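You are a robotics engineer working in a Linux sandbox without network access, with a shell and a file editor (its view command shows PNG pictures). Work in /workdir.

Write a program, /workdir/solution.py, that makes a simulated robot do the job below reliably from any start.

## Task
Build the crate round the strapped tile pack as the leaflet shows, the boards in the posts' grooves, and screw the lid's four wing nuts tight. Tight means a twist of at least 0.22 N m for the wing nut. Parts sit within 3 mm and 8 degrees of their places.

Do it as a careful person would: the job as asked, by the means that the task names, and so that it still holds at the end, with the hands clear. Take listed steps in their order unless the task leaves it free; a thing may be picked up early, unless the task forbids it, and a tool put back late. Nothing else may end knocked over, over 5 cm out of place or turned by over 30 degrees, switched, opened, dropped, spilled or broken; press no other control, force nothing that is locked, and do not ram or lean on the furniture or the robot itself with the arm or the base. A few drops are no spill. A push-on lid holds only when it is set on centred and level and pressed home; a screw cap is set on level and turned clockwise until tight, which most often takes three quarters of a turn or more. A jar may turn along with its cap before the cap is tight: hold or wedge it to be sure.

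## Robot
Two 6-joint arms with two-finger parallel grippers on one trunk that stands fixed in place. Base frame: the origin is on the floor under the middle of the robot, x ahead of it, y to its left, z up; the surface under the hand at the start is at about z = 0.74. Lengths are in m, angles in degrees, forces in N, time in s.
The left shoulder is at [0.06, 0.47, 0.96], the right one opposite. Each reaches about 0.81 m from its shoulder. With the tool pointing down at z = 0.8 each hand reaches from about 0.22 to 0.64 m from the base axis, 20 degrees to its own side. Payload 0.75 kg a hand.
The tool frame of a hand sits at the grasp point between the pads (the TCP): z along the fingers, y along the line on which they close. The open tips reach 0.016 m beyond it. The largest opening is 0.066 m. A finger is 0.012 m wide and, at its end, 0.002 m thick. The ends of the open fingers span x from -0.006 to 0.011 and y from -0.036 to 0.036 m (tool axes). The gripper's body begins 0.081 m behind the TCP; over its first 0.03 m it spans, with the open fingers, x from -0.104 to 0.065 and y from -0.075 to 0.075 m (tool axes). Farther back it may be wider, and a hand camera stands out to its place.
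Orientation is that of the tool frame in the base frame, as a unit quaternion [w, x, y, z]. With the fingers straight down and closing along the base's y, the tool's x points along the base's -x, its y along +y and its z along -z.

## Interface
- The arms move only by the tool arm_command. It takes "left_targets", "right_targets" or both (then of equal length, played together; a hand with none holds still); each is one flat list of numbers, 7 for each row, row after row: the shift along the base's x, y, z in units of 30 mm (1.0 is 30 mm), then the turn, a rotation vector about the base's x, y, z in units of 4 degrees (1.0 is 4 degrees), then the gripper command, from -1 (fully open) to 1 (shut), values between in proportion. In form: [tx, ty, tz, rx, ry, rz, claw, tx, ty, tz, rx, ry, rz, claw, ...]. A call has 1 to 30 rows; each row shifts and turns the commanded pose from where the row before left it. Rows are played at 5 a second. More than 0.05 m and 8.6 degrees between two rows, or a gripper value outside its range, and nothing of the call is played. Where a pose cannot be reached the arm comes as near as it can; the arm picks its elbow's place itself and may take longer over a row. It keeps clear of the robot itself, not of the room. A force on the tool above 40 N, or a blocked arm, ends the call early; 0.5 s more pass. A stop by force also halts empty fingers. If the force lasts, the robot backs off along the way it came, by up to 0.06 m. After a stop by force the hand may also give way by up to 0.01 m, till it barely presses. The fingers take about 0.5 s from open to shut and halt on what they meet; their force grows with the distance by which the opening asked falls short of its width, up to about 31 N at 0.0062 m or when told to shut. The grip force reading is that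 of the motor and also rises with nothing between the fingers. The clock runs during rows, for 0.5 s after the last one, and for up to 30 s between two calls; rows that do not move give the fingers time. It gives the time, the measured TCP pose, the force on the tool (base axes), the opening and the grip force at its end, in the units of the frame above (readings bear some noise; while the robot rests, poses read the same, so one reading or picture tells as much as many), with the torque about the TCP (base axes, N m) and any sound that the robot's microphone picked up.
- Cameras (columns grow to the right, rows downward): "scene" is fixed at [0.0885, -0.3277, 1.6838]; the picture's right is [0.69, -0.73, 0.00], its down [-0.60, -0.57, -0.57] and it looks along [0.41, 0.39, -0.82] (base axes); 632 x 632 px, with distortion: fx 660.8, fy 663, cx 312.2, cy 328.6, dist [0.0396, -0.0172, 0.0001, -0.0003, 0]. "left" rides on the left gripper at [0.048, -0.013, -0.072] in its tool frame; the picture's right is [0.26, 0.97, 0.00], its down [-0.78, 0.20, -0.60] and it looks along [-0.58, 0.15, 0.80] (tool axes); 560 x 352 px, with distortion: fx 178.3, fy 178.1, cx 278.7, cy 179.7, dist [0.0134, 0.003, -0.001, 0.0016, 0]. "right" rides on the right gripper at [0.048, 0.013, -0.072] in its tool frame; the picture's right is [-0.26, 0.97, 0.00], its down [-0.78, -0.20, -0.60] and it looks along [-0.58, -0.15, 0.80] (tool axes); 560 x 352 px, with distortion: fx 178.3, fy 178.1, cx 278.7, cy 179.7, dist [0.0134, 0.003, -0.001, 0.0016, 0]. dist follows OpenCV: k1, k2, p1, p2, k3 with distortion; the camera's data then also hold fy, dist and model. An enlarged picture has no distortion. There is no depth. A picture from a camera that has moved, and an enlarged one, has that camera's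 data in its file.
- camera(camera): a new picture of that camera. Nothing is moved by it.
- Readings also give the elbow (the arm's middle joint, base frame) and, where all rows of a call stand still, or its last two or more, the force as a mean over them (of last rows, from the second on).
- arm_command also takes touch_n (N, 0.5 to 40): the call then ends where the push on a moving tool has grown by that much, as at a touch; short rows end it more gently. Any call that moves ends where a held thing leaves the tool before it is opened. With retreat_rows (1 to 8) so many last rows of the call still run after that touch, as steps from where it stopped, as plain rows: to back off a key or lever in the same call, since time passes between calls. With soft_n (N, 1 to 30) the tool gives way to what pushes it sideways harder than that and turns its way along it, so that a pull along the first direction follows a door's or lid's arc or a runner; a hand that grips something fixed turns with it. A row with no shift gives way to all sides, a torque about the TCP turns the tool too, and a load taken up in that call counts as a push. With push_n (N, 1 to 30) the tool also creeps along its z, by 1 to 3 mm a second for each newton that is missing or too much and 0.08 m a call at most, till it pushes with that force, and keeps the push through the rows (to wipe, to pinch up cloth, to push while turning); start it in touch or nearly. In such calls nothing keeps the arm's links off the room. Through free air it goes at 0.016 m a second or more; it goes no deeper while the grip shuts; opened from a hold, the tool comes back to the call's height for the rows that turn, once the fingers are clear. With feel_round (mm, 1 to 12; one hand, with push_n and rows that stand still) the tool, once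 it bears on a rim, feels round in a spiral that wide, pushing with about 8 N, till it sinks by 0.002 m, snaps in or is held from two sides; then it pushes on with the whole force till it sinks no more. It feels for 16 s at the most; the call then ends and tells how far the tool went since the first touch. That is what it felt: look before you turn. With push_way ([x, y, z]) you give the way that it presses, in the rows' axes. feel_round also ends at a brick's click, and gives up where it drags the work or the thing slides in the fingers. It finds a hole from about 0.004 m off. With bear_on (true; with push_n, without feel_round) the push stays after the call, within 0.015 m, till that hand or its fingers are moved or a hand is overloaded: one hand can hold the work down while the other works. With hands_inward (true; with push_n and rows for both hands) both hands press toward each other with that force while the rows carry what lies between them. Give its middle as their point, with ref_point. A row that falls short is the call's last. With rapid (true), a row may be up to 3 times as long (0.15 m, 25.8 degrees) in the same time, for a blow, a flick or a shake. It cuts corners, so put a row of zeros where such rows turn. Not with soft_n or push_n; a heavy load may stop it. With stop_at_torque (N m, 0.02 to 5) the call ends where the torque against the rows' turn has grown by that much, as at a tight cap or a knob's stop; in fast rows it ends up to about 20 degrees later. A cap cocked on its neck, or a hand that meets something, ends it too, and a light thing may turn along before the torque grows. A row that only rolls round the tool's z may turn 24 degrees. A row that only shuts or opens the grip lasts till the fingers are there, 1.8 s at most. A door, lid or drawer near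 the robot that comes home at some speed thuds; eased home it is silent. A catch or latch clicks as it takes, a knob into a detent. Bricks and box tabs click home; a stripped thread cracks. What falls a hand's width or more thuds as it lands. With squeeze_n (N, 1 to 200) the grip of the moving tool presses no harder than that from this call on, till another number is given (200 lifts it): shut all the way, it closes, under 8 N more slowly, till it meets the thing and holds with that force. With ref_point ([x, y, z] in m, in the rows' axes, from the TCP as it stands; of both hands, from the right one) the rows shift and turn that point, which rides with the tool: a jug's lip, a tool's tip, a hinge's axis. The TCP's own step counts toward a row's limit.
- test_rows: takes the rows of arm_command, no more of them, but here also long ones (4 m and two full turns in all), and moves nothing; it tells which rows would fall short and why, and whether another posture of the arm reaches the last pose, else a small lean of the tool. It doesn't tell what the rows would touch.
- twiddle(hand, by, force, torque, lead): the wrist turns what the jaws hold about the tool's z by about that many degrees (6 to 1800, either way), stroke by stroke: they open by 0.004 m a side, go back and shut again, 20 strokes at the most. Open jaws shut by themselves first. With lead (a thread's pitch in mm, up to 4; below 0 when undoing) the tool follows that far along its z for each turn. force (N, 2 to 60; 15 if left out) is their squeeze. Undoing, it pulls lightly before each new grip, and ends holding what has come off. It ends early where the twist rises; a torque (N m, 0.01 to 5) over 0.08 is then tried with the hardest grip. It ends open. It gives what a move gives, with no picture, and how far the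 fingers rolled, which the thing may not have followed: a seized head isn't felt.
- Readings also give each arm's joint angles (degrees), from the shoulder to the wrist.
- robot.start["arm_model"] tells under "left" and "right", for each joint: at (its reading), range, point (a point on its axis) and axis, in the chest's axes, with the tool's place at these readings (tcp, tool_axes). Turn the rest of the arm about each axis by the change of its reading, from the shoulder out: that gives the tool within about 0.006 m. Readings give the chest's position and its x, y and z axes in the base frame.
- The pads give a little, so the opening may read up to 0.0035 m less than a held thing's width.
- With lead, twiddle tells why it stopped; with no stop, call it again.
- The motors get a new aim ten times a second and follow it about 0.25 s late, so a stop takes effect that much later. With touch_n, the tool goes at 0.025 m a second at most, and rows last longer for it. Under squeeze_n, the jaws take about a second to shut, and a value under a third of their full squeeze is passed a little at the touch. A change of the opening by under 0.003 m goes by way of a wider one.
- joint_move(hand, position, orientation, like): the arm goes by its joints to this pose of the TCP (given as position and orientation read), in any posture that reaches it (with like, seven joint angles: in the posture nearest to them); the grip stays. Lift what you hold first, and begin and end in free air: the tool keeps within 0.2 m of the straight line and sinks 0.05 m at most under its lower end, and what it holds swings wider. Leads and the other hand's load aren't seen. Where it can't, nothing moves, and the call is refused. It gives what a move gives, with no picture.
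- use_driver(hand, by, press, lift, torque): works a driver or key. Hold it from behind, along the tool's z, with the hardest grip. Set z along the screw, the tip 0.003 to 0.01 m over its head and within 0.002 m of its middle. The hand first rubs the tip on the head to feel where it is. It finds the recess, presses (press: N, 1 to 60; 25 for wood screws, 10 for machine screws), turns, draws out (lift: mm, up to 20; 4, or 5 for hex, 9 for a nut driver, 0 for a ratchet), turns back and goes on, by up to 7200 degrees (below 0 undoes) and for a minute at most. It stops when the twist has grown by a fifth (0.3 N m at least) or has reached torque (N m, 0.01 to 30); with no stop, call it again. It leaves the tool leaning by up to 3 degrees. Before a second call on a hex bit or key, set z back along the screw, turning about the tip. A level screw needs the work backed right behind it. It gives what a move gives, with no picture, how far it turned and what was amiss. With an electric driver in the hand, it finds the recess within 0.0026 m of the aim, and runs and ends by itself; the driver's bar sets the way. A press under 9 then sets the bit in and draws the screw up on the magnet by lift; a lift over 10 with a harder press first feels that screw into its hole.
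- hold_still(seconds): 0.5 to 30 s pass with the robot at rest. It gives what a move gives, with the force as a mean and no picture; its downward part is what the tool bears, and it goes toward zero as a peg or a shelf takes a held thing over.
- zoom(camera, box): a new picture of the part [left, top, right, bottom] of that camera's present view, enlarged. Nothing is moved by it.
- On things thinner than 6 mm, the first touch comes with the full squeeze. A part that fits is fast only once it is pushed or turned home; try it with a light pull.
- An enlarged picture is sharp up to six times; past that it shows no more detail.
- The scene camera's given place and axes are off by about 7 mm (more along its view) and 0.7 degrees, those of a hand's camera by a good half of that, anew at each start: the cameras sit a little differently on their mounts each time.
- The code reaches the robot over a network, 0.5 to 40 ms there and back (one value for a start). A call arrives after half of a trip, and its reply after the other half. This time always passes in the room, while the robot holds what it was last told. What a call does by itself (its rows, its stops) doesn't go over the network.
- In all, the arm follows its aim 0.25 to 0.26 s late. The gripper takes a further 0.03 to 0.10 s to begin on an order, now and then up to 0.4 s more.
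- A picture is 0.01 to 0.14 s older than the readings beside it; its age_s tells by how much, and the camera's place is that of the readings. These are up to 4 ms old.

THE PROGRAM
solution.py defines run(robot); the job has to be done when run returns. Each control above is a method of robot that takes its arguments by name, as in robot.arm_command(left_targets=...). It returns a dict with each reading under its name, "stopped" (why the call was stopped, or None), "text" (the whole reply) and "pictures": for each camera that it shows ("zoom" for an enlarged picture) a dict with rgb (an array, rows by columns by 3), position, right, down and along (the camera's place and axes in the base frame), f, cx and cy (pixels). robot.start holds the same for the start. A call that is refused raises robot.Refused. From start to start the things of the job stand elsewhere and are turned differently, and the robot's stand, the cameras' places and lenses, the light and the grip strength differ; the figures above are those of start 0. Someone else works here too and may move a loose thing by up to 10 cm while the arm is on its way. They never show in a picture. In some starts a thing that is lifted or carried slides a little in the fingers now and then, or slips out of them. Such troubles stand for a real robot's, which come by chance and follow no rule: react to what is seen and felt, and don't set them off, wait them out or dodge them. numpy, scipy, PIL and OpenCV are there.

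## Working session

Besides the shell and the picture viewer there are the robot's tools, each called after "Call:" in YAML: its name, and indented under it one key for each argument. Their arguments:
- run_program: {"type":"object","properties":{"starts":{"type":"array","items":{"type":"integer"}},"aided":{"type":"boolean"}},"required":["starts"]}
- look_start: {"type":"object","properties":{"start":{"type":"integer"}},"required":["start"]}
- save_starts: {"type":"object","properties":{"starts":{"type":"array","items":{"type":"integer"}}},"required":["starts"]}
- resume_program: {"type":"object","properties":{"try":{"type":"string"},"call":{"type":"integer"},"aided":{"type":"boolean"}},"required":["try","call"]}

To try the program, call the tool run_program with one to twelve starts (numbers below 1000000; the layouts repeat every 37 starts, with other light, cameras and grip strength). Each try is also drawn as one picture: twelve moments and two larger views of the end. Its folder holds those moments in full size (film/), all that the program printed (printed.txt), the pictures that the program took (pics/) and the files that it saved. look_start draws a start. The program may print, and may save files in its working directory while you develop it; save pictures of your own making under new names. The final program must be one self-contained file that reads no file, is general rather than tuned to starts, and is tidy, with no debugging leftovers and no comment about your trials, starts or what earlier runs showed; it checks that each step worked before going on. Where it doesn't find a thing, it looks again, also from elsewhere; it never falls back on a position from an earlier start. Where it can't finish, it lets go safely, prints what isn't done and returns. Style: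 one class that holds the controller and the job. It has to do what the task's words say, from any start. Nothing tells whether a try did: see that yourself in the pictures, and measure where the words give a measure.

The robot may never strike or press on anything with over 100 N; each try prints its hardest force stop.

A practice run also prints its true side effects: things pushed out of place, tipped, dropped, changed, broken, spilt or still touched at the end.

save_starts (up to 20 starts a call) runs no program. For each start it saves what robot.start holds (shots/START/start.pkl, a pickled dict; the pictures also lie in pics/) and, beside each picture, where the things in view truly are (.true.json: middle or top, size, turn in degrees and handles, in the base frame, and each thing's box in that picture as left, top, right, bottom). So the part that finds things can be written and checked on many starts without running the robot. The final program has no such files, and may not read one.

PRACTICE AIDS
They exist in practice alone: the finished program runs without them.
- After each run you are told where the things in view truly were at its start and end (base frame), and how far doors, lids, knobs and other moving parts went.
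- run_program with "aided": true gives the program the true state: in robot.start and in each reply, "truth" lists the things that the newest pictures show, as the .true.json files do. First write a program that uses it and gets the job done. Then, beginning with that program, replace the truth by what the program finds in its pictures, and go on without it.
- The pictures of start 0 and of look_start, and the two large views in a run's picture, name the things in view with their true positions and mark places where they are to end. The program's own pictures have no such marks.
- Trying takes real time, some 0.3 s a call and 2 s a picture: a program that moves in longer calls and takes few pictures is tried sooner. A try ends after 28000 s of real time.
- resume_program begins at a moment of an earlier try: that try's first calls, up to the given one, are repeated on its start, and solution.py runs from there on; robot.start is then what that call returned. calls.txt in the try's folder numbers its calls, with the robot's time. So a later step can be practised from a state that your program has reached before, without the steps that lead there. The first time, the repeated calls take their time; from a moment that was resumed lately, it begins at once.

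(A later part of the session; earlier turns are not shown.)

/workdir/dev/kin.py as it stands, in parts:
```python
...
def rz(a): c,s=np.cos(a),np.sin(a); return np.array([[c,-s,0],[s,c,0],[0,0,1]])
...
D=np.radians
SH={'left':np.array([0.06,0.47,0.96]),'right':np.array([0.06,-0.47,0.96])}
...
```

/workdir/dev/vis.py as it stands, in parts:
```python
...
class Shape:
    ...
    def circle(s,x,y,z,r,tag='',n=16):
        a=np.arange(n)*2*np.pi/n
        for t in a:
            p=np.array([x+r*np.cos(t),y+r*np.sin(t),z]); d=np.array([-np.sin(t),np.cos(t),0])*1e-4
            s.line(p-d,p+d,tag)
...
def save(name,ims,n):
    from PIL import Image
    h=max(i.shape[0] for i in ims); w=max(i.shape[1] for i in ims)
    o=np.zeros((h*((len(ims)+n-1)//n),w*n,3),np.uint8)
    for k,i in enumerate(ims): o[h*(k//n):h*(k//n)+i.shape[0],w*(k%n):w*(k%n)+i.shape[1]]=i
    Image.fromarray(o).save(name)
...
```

```bash
cd /workdir; cat solution.py; ls runs/003_start7 runs/005_start8; cat dev/mont.py
```

```text
import sys,pickle,time; sys.path.insert(0,'/workdir/dev')
from kin import *
np.set_printoptions(precision=2,suppress=True,linewidth=220)
def run(robot):
    A=Arms(robot); h='left'; A.line('right',tool([0.25,-0.60,1.1],-20))
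    P=tool([0.50,0.12,1.0],-40,10); A.line(h,P,hold=2)
    x,y,z,w=Ro.from_matrix(P[:3,:3]).as_quat()
    r=robot.joint_move(hand=h,position=[float(v) for v in P[:3,3]],orientation=[float(v) for v in (w,x,y,z)]); print(r['text'][-300:], r['time']); A.r=r
    def show(tag):
        r=A.r; q=ik(h,A.cmd[h]); qa=est_q(r,h); T,J,el,w=fk(h,qa,True); F=np.array(r['left_contact_force']); M=np.array(r['left_ft_torque'])
        tau=J.T@np.r_[F,M+np.cross(w-T[:3,3],F)]; C=A.cmd[h]
        print(tag,np.degrees(q-qa),'tau',-tau,'dp',P[:3,:3].T@(C[:3,3]-T[:3,3])*1000,P[:3,:3].T@np.degrees(rv(C[:3,:3]@T[:3,:3].T)))
    show('jm'); q0=ik(h,P)
    rad=rz(D(-40))[:,0]; tan=rz(D(-40))[:,1]
    def series(tag,f,n=14):
        A.rows(h,[f(t) for t in (-20,-40,-60,-40,-20,0,0)]); show(tag+'0')
        for i in range(1,n): A.rows(h,[f(i)]); show(tag)
        A.line(h,P)
    series('rad',lambda t:pose(rad*0.0003*t)@P)
    series('pit',lambda t:pose(P[:3,3],rot(tan*D(0.1)*t)@P[:3,:3]))
    series('wr',lambda t:fk(h,q0+D(np.array([0,0,0,0,0.1,0]))*t))
    series('dn',lambda t:pose([0,0,-0.0007*t])@P)
    series('tan',lambda t:pose(tan*0.0003*t)@P)
runs/003_start7:
calls.txt
film
film.png
pics
printed.txt
solution.py
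z_base.png
z_base2.png
z_l1.png
z_l2.png
z_l3.png
z_l4.png
z_l5.png
z_l6.png
z_leaf.png
z_lid.png
z_pack.png
z_posts.png
z_short.png

runs/005_start8:
calls.txt
data.pkl
film
film.png
pics
printed.txt
solution.py
import sys
from PIL import Image
out=sys.argv[1]; n=int(sys.argv[2]); fs=sys.argv[3:]
ims=[Image.open(f).convert('RGB') for f in fs]
w=max(i.width for i in ims); h=max(i.height for i in ims)
im=Image.new('RGB',(w*n,h*((len(ims)+n-1)//n)))
for k,i in enumerate(ims): im.paste(i,(w*(k%n),h*(k//n)))
im.save(out)
```

```bash
cd /workdir/dev; cat > lay.py <<'E'
import json,glob,numpy as np,cv2,pickle
from kin import *
def layout(s):
    th=[]
    for f in sorted(glob.glob(f'/workdir/shots/{s}/pics/*.true.json')):
        for t in json.load(open(f))['things']:
            if not any(u['name']==t['name'] and np.hypot(*(np.array(u['centre'])-t['centre'])[:2])<0.004 for u in th): th.append(t)
    return th
if __name__=='__main__':
    from vis import save
    ims=[]
    S=380
    for s in range(37):
        im=np.full((300,500,3),255,np.uint8)
        P=lambda p:(int(260-p[1]*S+20),int(330-p[0]*S))
        for h in SH:
            cv2.circle(im,P(SH[h]),int(0.575*S),(180,180,255),1); cv2.circle(im,P(SH[h]),int(0.53*S),(220,220,255),1)
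        for t in layout(s):
            c=np.array(t['centre']); R=rz(D(t['yaw'])); a,b=t['size'][:2]
            pts=np.array([P(c+R@[i*a/2,j*b/2,0]) for i,j in[(1,1),(1,-1),(-1,-1),(-1,1)]])
            col={'crate base':(200,120,0),'strapped tile pack':(0,150,0),'grooved post':(150,0,0),'crate lid':(200,0,200)}.get(t['name'],(0,0,0))
            cv2.polylines(im,[pts],True,col,1)
            if t['name']=='crate base':
                for i in(-1,1):
                    for j in(-1,1): cv2.circle(im,P(c+R@[i*.075,j*.055,0]),2,col,-1)
        cv2.putText(im,str(s),(5,20),0,0.7,(0,0,0),2); cv2.rectangle(im,(0,0),(499,299),(0,0,0))
        ims.append(im)
    save('lay0.png',ims[:20],4); save('lay1.png',ims[20:],4)
E
python lay.py
```

```text
(no output)
```

View /workdir/dev/lay0.png

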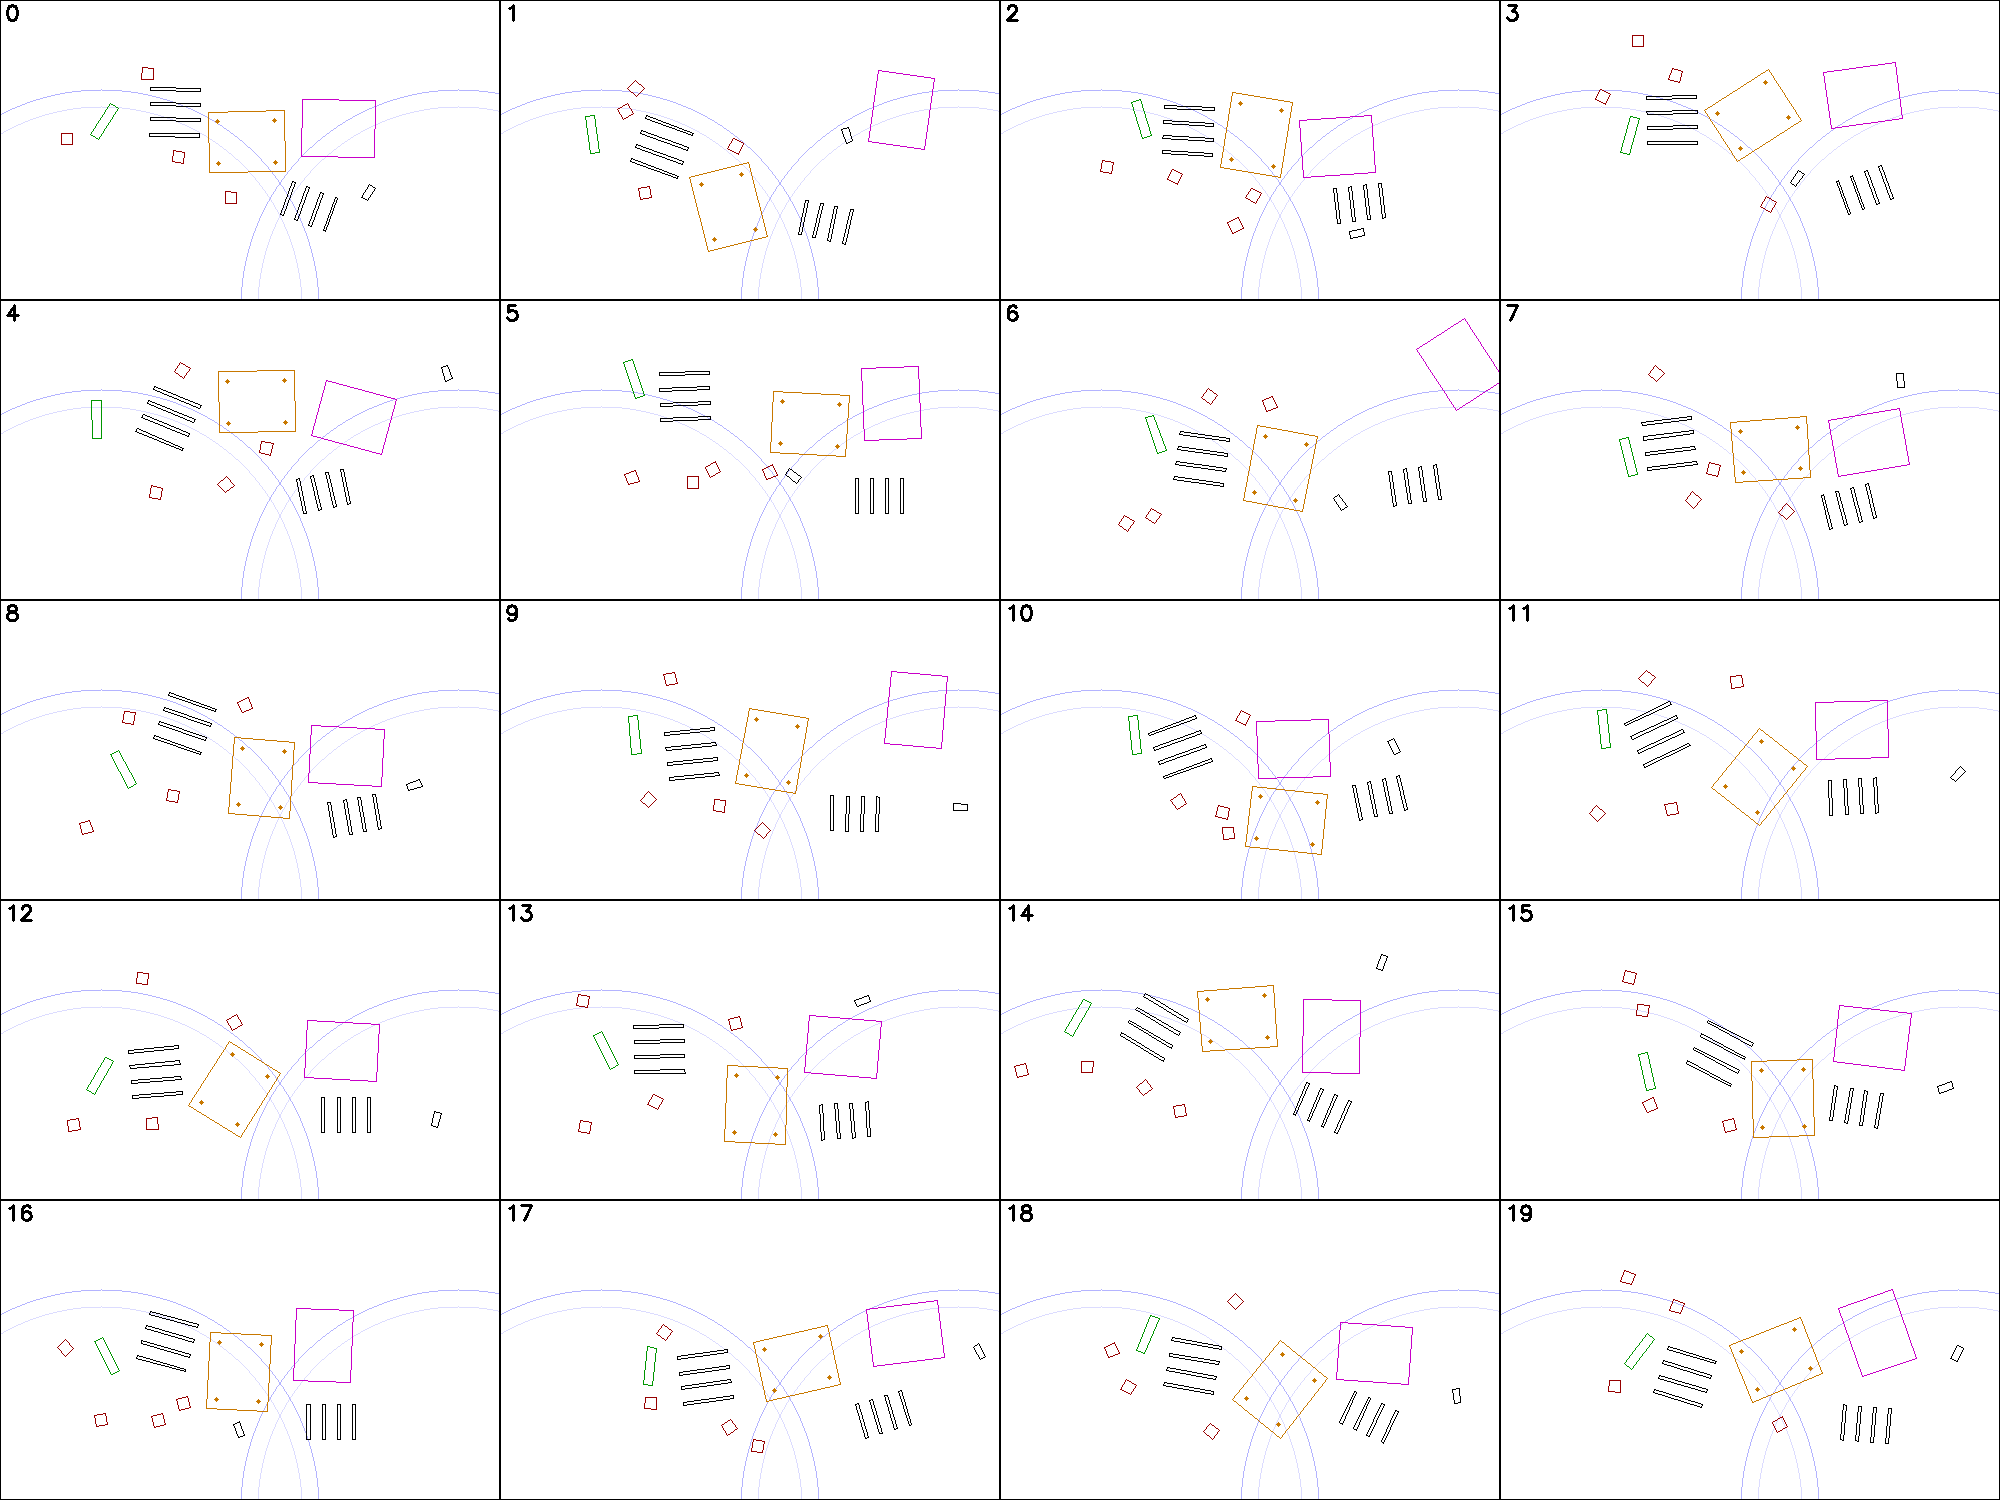

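View /workdir/dev/lay1.png

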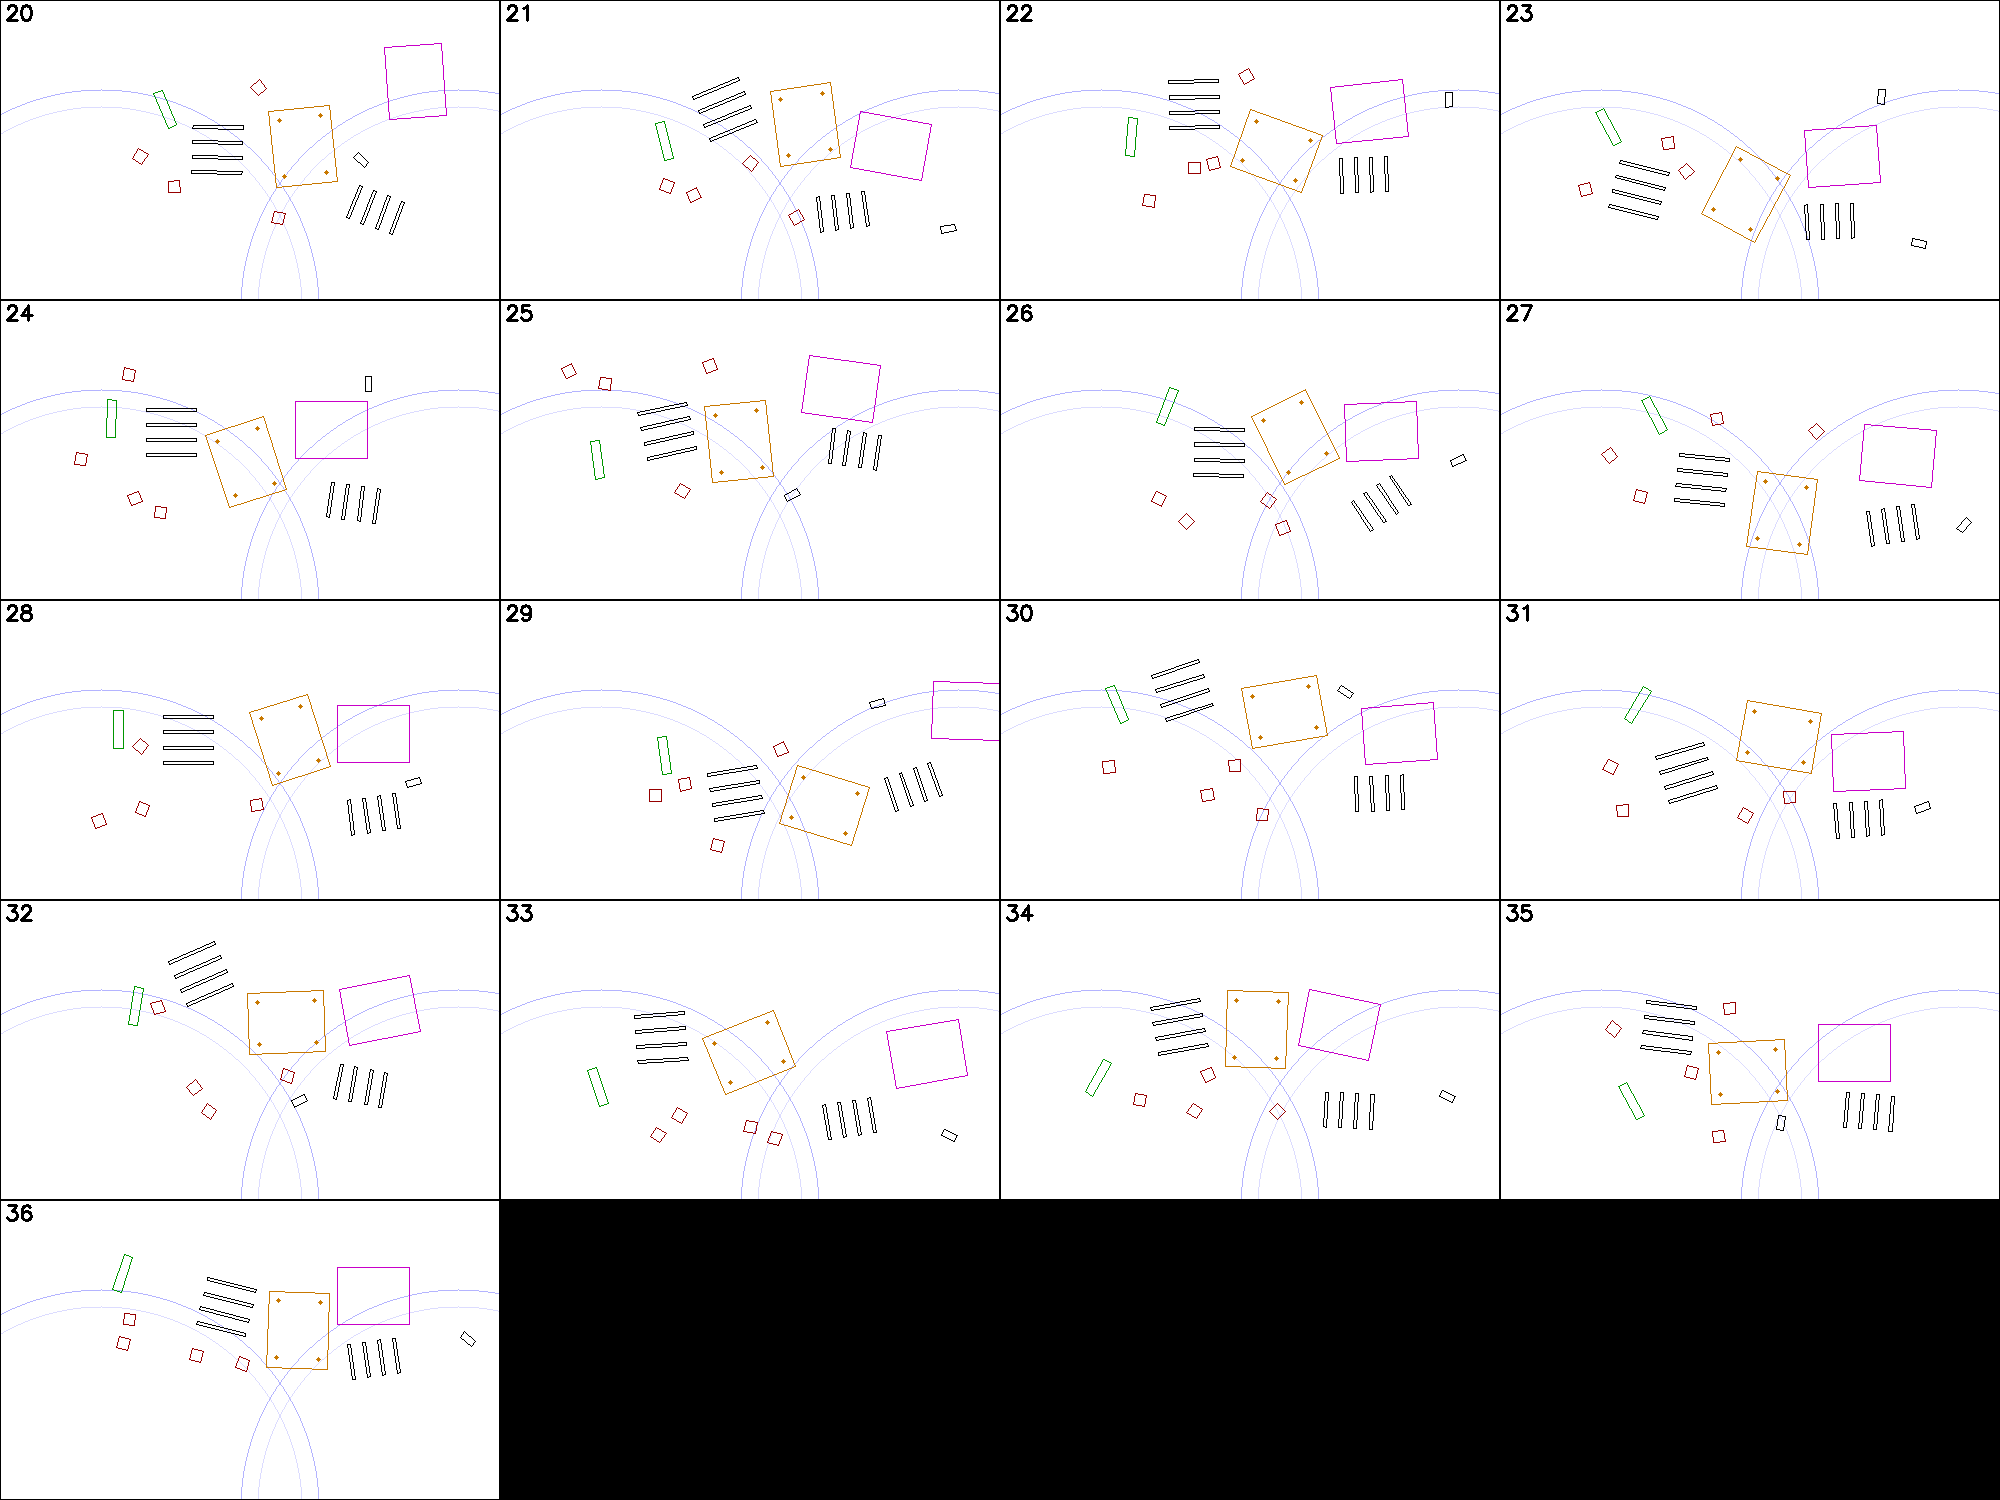

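```bash
cd /workdir; cat runs/007_start8/printed.txt | cut -c1-170 | head -80
```

```text
.3, -4.3]
right_ft_torque: [0.04, 0.23, -0.04]
right_finger_gap: 0.0658
right_grip_force: 0.0
right_joint angles: [-35.5, -24.1, 0.0, 105.4, 1.0, 99.1, -15.4]
right_elbow: [0.0052, -0.4307, 1.2592]
chest position: [-0.0001, 0.0, 0.9598]
chest axes: [[1.0, 0.0, 0.0], [0.0, 1.0, 0.0], [0.0, 0.0, 1.0]] 6.4
jm [-0.13 -0.32 -0.88  0.1  -0.06 -0.27] tau [-0.36  2.24 -1.62  0.1   0.2   0.  ] dp [-3.97 -0.8  -7.68] [-0.12 -1.26 -0.13]
rad0 [-0.11 -0.49 -0.71  0.03  0.07 -0.33] tau [-0.09  2.02 -1.66  0.07  0.35 -0.03] dp [-3.06 -0.91 -8.48] [-0.05 -1.13 -0.22]
rad [-0.11 -0.46 -0.75  0.03  0.06 -0.34] tau [-0.36  2.51 -1.4   0.09  0.4  -0.02] dp [-3.2  -0.89 -8.36] [-0.05 -1.15 -0.22]
rad [-0.1  -0.61 -0.37  0.01 -0.22 -0.26] tau [-0.32  2.34 -1.49  0.09  0.37 -0.08] dp [-2.88 -0.88 -7.82] [-0.03 -1.2  -0.16]
rad [-0.1  -0.5  -0.53  0.04 -0.09 -0.26] tau [-0.32  2.15 -1.59  0.1   0.34  0.02] dp [-2.93 -0.78 -7.69] [-0.06 -1.13 -0.15]
rad [-0.09 -0.43 -0.65  0.04 -0.05 -0.33] tau [-0.39  2.56 -1.16  0.12  0.32 -0.03] dp [-3.12 -0.69 -7.54] [-0.06 -1.12 -0.23]
rad [-0.09 -0.35 -0.77  0.04  0.02 -0.33] tau [ 0.01  2.68 -0.89  0.13  0.29 -0.04] dp [-3.27 -0.68 -7.45] [-0.06 -1.1  -0.23]
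rad [-0.1  -0.61 -0.39  0.04 -0.16 -0.33] tau [-0.06  2.16 -1.11  0.09  0.24 -0.02] dp [-2.72 -0.81 -8.01] [-0.05 -1.16 -0.23]
rad [-0.09 -0.52 -0.56  0.04 -0.07 -0.33] tau [-0.07  1.81 -0.44  0.1   0.05 -0.03] dp [-2.96 -0.73 -7.97] [-0.06 -1.15 -0.23]
rad [-0.09 -0.42 -0.73  0.04  0.01 -0.33] tau [-0.41  2.02 -0.19  0.07  0.06 -0.03] dp [-3.21 -0.66 -7.93] [-0.06 -1.14 -0.24]
rad [-0.08 -0.37 -0.74  0.04 -0.06 -0.33] tau [ 0.31  2.05 -1.63  0.08  0.39 -0.01] dp [-3.44 -0.6  -7.49] [-0.06 -1.17 -0.24]
rad [-0.06 -0.49 -0.59  0.02 -0.05 -0.19] tau [-0.46  1.94 -1.71  0.07  0.37 -0.02] dp [-2.95 -0.43 -7.89] [-0.05 -1.13 -0.13]
rad [-0.05 -0.39 -0.75  0.02  0.04 -0.26] tau [ 0.39  2.3  -1.39  0.08  0.31 -0.05] dp [-3.13 -0.4  -7.76] [-0.04 -1.1  -0.21]
rad [-0.05 -0.31 -0.88  0.02  0.09 -0.26] tau [ 0.02  2.34 -1.17  0.1   0.3  -0.04] dp [-3.32 -0.33 -7.62] [-0.04 -1.09 -0.21]
rad [-0.06 -0.54 -0.56  0.03 -0.06 -0.19] tau [-0.06  2.01 -1.61  0.1   0.34 -0.03] dp [-2.92 -0.43 -8.21] [-0.05 -1.16 -0.13]
pit0 [ 0.01 -0.   -1.51 -0.05  0.65 -0.18] tau [-0.28  2.19 -1.68  0.05  0.39 -0.  ] dp [-3.57 -0.06 -7.89] [ 0.03 -0.86 -0.18]
pit [ 0.01  0.11 -1.7  -0.05  0.86 -0.18] tau [ 0.25  2.52 -1.4   0.02  0.33  0.01] dp [-3.45 -0.04 -7.82] [ 0.03 -0.73 -0.18]
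pit [-0.02 -0.46 -0.56 -0.02 -0.26 -0.24] tau [-0.11  2.05 -1.6  -0.12  0.35 -0.02] dp [-3.56 -0.18 -7.38] [-0.01 -1.28 -0.22]
pit [-0.01 -0.35 -0.77 -0.02 -0.05 -0.24] tau [-0.29  1.95 -0.83 -0.1   0.07 -0.04] dp [-3.52 -0.11 -7.39] [-0.01 -1.17 -0.22]
pit [-0.02 -0.25 -0.93 -0.02  0.12 -0.24] tau [ 0.2   1.79 -0.72 -0.1   0.08 -0.03] dp [-3.41 -0.17 -7.29] [-0.01 -1.06 -0.22]
pit [-0.03 -0.14 -1.14  0.03  0.33 -0.25] tau [-0.46  2.44 -0.36 -0.13  0.08 -0.02] dp [-3.36 -0.09 -7.31] [-0.06 -0.95 -0.21]
pit [-0.03 -0.05 -1.33  0.04  0.51 -0.25] tau [-0.03  1.77 -0.53 -0.08  0.09 -0.01] dp [-3.33 -0.09 -7.34] [-0.06 -0.86 -0.21]
pit [-0.03  0.06 -1.54  0.04  0.73 -0.25] tau [-0.55  1.85 -0.49 -0.07  0.05  0.03] dp [-3.24 -0.08 -7.46] [-0.06 -0.75 -0.21]
pit [-0.02 -0.19 -1.08  0.03  0.04 -0.23] tau [ 0.    1.91 -1.68 -0.06  0.38 -0.02] dp [-4.15 -0.02 -7.39] [-0.07 -1.22 -0.2 ]
pit [-0.02 -0.08 -1.26  0.03  0.21 -0.23] tau [ 0.05  2.13 -1.37 -0.07  0.36 -0.02] dp [-4.1  -0.02 -7.28] [-0.07 -1.13 -0.2 ]
pit [-0.03 -0.1  -1.25  0.03  0.31 -0.23] tau [ 0.25  2.   -1.72 -0.08  0.36  0.01] dp [-3.74 -0.06 -7.47] [-0.07 -1.04 -0.2 ]
pit [-0.03  0.02 -1.47  0.04  0.52 -0.24] tau [ 0.27  2.11 -1.52 -0.12  0.33 -0.04] dp [-3.67 -0.12 -7.39] [-0.06 -0.92 -0.2 ]
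pit [-0.02  0.13 -1.65  0.03  0.72 -0.18] tau [ 0.16  2.19 -1.37 -0.13  0.33  0.02] dp [-3.51 -0.07 -7.28] [-0.05 -0.79 -0.15]
pit [-0.04 -0.6  -0.41  0.06 -0.25 -0.24] tau [ 0.63  1.5  -1.77 -0.11  0.33  0.  ] dp [-3.06 -0.14 -7.9 ] [-0.09 -1.26 -0.19]
wr0 [-0.03 -2.03 -0.56  0.06  0.54 -0.17] tau [ 0.26 -3.3   0.85 -0.12  0.12 -0.03] dp [ -2.77  -0.11 -22.73] [-0.12 -2.05 -0.13]
wr [-0.02 -2.01 -0.63  0.03  0.62 -0.17] tau [-0.02 -3.24  0.92 -0.11  0.08  0.02] dp [ -2.77  -0.14 -22.91] [-0.08 -2.02 -0.14]
wr [-0.01 -1.98 -0.89  0.05  0.76 -0.17] tau [ 0.23 -3.4   0.64  0.01  0.13 -0.02] dp [ -3.24  -0.   -23.88] [-0.11 -2.1  -0.14]
wr [-0.01 -1.97 -0.9  -0.01  0.84 -0.17] tau [-0.32 -2.83  0.61  0.08  0.35 -0.  ] dp [ -3.01  -0.17 -23.86] [-0.05 -2.02 -0.14]
wr [-0.01 -1.96 -0.9  -0.    0.93 -0.17] tau [ 0.03 -3.39  0.25  0.09  0.34  0.  ] dp [ -2.7   -0.12 -23.76] [-0.05 -1.93 -0.15]
wr [-0.03 -1.97 -0.89  0.15  0.36 -0.16] tau [ 0.24 -2.26 -1.19  0.05  0.32 -0.02] dp [ -4.62   0.19 -23.66] [-0.22 -2.49 -0.1 ]
wr [-0.01 -1.92 -0.91  0.03  0.49 -0.15] tau [-0.18 -2.03 -0.69  0.11  0.38 -0.02] dp [ -4.21   0.02 -23.34] [-0.1  -2.34 -0.12]
wr [-0.01 -1.91 -0.91  0.03  0.58 -0.15] tau [ 0.18 -2.76  0.81  0.05 -0.23 -0.02] dp [ -3.85   0.01 -23.25] [-0.1  -2.23 -0.12]
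wr [-0.01 -1.88 -0.93  0.02  0.49 -0.14] tau [-0.06 -1.93 -0.73  0.11  0.38 -0.01] dp [ -4.24   0.   -23.06] [-0.08 -2.32 -0.12]
wr [-0.   -1.88 -0.89  0.01  0.54 -0.21] tau [ 0.13 -1.88 -0.7   0.08  0.36 -0.  ] dp [ -3.89   0.01 -22.86] [-0.08 -2.23 -0.2 ]
wr [ 0.   -1.87 -0.9   0.01  0.63 -0.21] tau [-0.1  -2.68  0.63  0.1   0.07  0.  ] dp [ -3.58   0.06 -22.76] [-0.08 -2.13 -0.2 ]
wr [-0.   -1.85 -0.92  0.16  0.51 -0.14] tau [-0.35 -1.64 -0.56 -0.1   0.35  0.01] dp [ -4.06   0.52 -22.62] [-0.22 -2.25 -0.11]
wr [-0.   -1.82 -0.95  0.16  0.63 -0.14] tau [-0.12 -1.95  0.12 -0.11  0.19 -0.  ] dp [ -3.73   0.52 -22.49] [-0.22 -2.13 -0.11]
wr [ 0.   -1.81 -1.06  0.12  0.7  -0.14] tau [-0.17 -2.13  0.69  0.02  0.    0.03] dp [ -3.88   0.46 -22.93] [-0.19 -2.16 -0.12]
dn0 [-0.02 -2.49  0.11  0.06 -0.35 -0.22] tau [-0.29 -3.45  0.84  0.11 -0.43  0.03] dp [ -3.85  -0.03 -23.7 ] [-0.13 -2.73 -0.19]
dn [-0.   -2.46 -0.09  0.06 -0.22 -0.21] tau [-0.03 -3.86  0.71  0.07 -0.39  0.02] dp [ -4.17   0.16 -24.42] [-0.14 -2.77 -0.19]
dn [-0.01 -2.47  0.06  0.06 -0.27 -0.21] tau [-0.26 -3.21  0.62  0.07 -0.37 -0.01] dp [ -3.77   0.12 -23.72] [-0.14 -2.67 -0.19]
dn [-0.   -2.48  0.23  0.04 -0.4  -0.21] tau [-0.17 -3.01  0.67  0.09 -0.39 -0.02] dp [ -3.59   0.12 -23.01] [-0.12 -2.65 -0.2 ]
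dn [ 0.   -2.47  0.    0.04 -0.19 -0.21] tau [ 0.12 -3.71  0.79  0.08 -0.39 -0.01] dp [ -3.8    0.18 -24.01] [-0.12 -2.65 -0.2 ]
dn [ 0.   -2.45 -0.14  0.04 -0.1  -0.21] tau [-0.25 -3.25  1.13  0.05 -0.35  0.01] dp [ -4.06   0.17 -24.54] [-0.12 -2.68 -0.2 ]
dn [ 0.01 -2.47  0.02  0.04 -0.25 -0.21] tau [ 0.05 -3.66  0.75  0.05 -0.34 -0.01] dp [ -4.01   0.23 -23.93] [-0.13 -2.7  -0.2 ]
dn [ 0.   -2.46 -0.16  0.01 -0.13 -0.21] tau [ 0.4  -3.45  1.02  0.05 -0.34 -0.02] dp [ -4.34   0.08 -24.73] [-0.09 -2.75 -0.2 ]
dn [ 0.01 -2.47  0.    0.01 -0.29 -0.21] tau [-0.33 -3.    0.41  0.04 -0.36 -0.  ] dp [ -4.27   0.14 -24.03] [-0.09 -2.76 -0.2 ]
dn [-0.   -2.45  0.12  0.04 -0.38 -0.21] tau [-0.22 -2.67  0.52  0.05 -0.32 -0.01] dp [ -4.1    0.14 -23.24] [-0.12 -2.71 -0.19]
dn [-0.   -2.45  0.25  0.04 -0.37 -0.21] tau [-0.24 -3.08  0.94  0.08 -0.34 -0.01] dp [ -3.56   0.12 -22.53] [-0.12 -2.57 -0.19]
dn [ 0.02 -2.44 -0.05  0.05 -0.24 -0.2 ] tau [ 0.05 -2.88  1.29  0.06 -0.36  0.02] dp [ -4.34   0.4  -23.98] [-0.13 -2.73 -0.2 ]
dn [ 0.03 -2.43  0.06  0.05 -0.36 -0.19] tau [-0.29 -3.8   0.7   0.02 -0.34 -0.02] dp [ -4.31   0.46 -23.29] [-0.13 -2.73 -0.21]
dn [ 0.02 -2.45  0.22  0.05 -0.45 -0.2 ] tau [-0.2  -2.79  1.17  0.06 -0.38 -0.02] dp [ -4.     0.41 -22.65] [-0.13 -2.67 -0.2 ]
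tan0 [ 0.25 -2.13 -0.82 -0.2   0.04  0.14] tau [ 0.46 -2.15 -2.1  -0.11  0.36  0.04] dp [ -5.7    1.81 -24.98] [ 0.09 -2.92 -0.12]
tan [ 0.21 -2.11 -0.8  -0.2   0.03  0.08] tau [ 0.42 -2.59 -1.61 -0.15  0.11  0.  ] dp [ -5.6    1.4  -24.62] [ 0.09 -2.88 -0.13]
tan [ 0.22 -2.11 -0.79 -0.17  0.02  0.1 ] tau [ 0.47 -2.29 -1.38 -0.08  0.12  0.04] dp [ -5.59   1.56 -24.57] [ 0.06 -2.88 -0.11]
tan [ 0.24 -2.09 -0.77 -0.18  0.02  0.13] tau [ 0.95 -2.31 -1.26 -0.06  0.08  0.03] dp [ -5.49   1.8  -24.3 ] [ 0.06 -2.85 -0.11]
tan [ 0.28 -2.08 -0.72 -0.2   0.07  0.16] tau [ 0.05 -2.42 -1.3  -0.1   0.05  0.03] dp [ -5.11   2.05 -23.97] [ 0.08 -2.74 -0.12]
tan [ 0.25 -2.08 -0.66 -0.19  0.03  0.11] tau [ 0.5  -1.9  -1.8  -0.13  0.29  0.01] dp [ -4.99   1.77 -23.69] [ 0.08 -2.72 -0.13]
tan [ 0.28 -2.05 -0.65 -0.2   0.01  0.15] tau [ 0.27 -1.6  -1.55 -0.09  0.24  0.05] dp [ -4.93   2.07 -23.32] [ 0.08 -2.69 -0.13]
tan [ 0.31 -2.02 -0.64 -0.23  0.04  0.16] tau [ 0.61 -1.68 -1.43 -0.14  0.21  0.04] dp [ -4.77   2.31 -23.03] [ 0.1  -2.63 -0.16]
tan [ 0.34 -2.02 -0.57 -0.23 -0.02  0.19] tau [ 0.32 -1.42 -1.15 -0.08  0.24  0.03] dp [ -4.68   2.55 -22.6 ] [ 0.1  -2.61 -0.15]
tan [ 0.24 -1.99 -0.63 -0.24  0.02  0.11] tau [ 0.16 -2.07 -0.43 -0.13  0.1  -0.02] dp [ -4.8    1.57 -22.69] [ 0.12 -2.62 -0.14]
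tan [ 0.26 -1.97 -0.66 -0.21  0.04  0.13] tau [ 0.71 -2.61 -0.72 -0.11  0.09  0.03] dp [ -4.76   1.81 -22.57] [ 0.09 -2.59 -0.13]
tan [ 0.28 -1.95 -0.65 -0.2   0.03  0.16] tau [ 0.64 -2.52 -0.69 -0.11  0.06  0.02] dp [ -4.73   2.07 -22.38] [ 0.07 -2.57 -0.12]
tan [ 0.25 -1.96 -0.58 -0.21  0.01  0.11] tau [ 0.26 -1.17 -1.5  -0.11  0.26  0.03] dp [ -4.57   1.7  -22.11] [ 0.09 -2.54 -0.14]
tan [ 0.27 -1.94 -0.57 -0.22  0.01  0.14] tau [ 0.7  -0.97 -1.35 -0.1   0.22  0.01] dp [ -4.47   1.94 -21.84] [ 0.09 -2.51 -0.14]
```

```bash
cd /workdir/dev; python - <<'E'
import pickle,numpy as np
g,Ms=pickle.load(open('geo.pkl','rb')); print({k:round(float(v),2) for k,v in g.items()})
E
python mont.py a.png 3 ../runs/003_start7/z_l1.png ../runs/003_start7/z_l3.png ../runs/003_start7/z_l5.png ../runs/003_start7/z_posts.png ../runs/003_start7/z_lid.png ../runs/003_start7/z_short.png
```

```text
{'X': 100.0, 'Y': 79.97, 'z0': 16.66, 'z1': 27.84, 'rx': 75.18, 'ry': 55.14, 'rr': 3.71, 'rz': 151.0, 'fx': 58.53, 'fy': 20.95, 'gx': 50.75, 'gy': 13.13, 'fz': 43.71, 'bi': 15.88, 'bt': 2.53, 'bl': 7.98, 'bz': 35.27, 's0': 59.4, 's1': 92.44, 'sy': 79.67}
```

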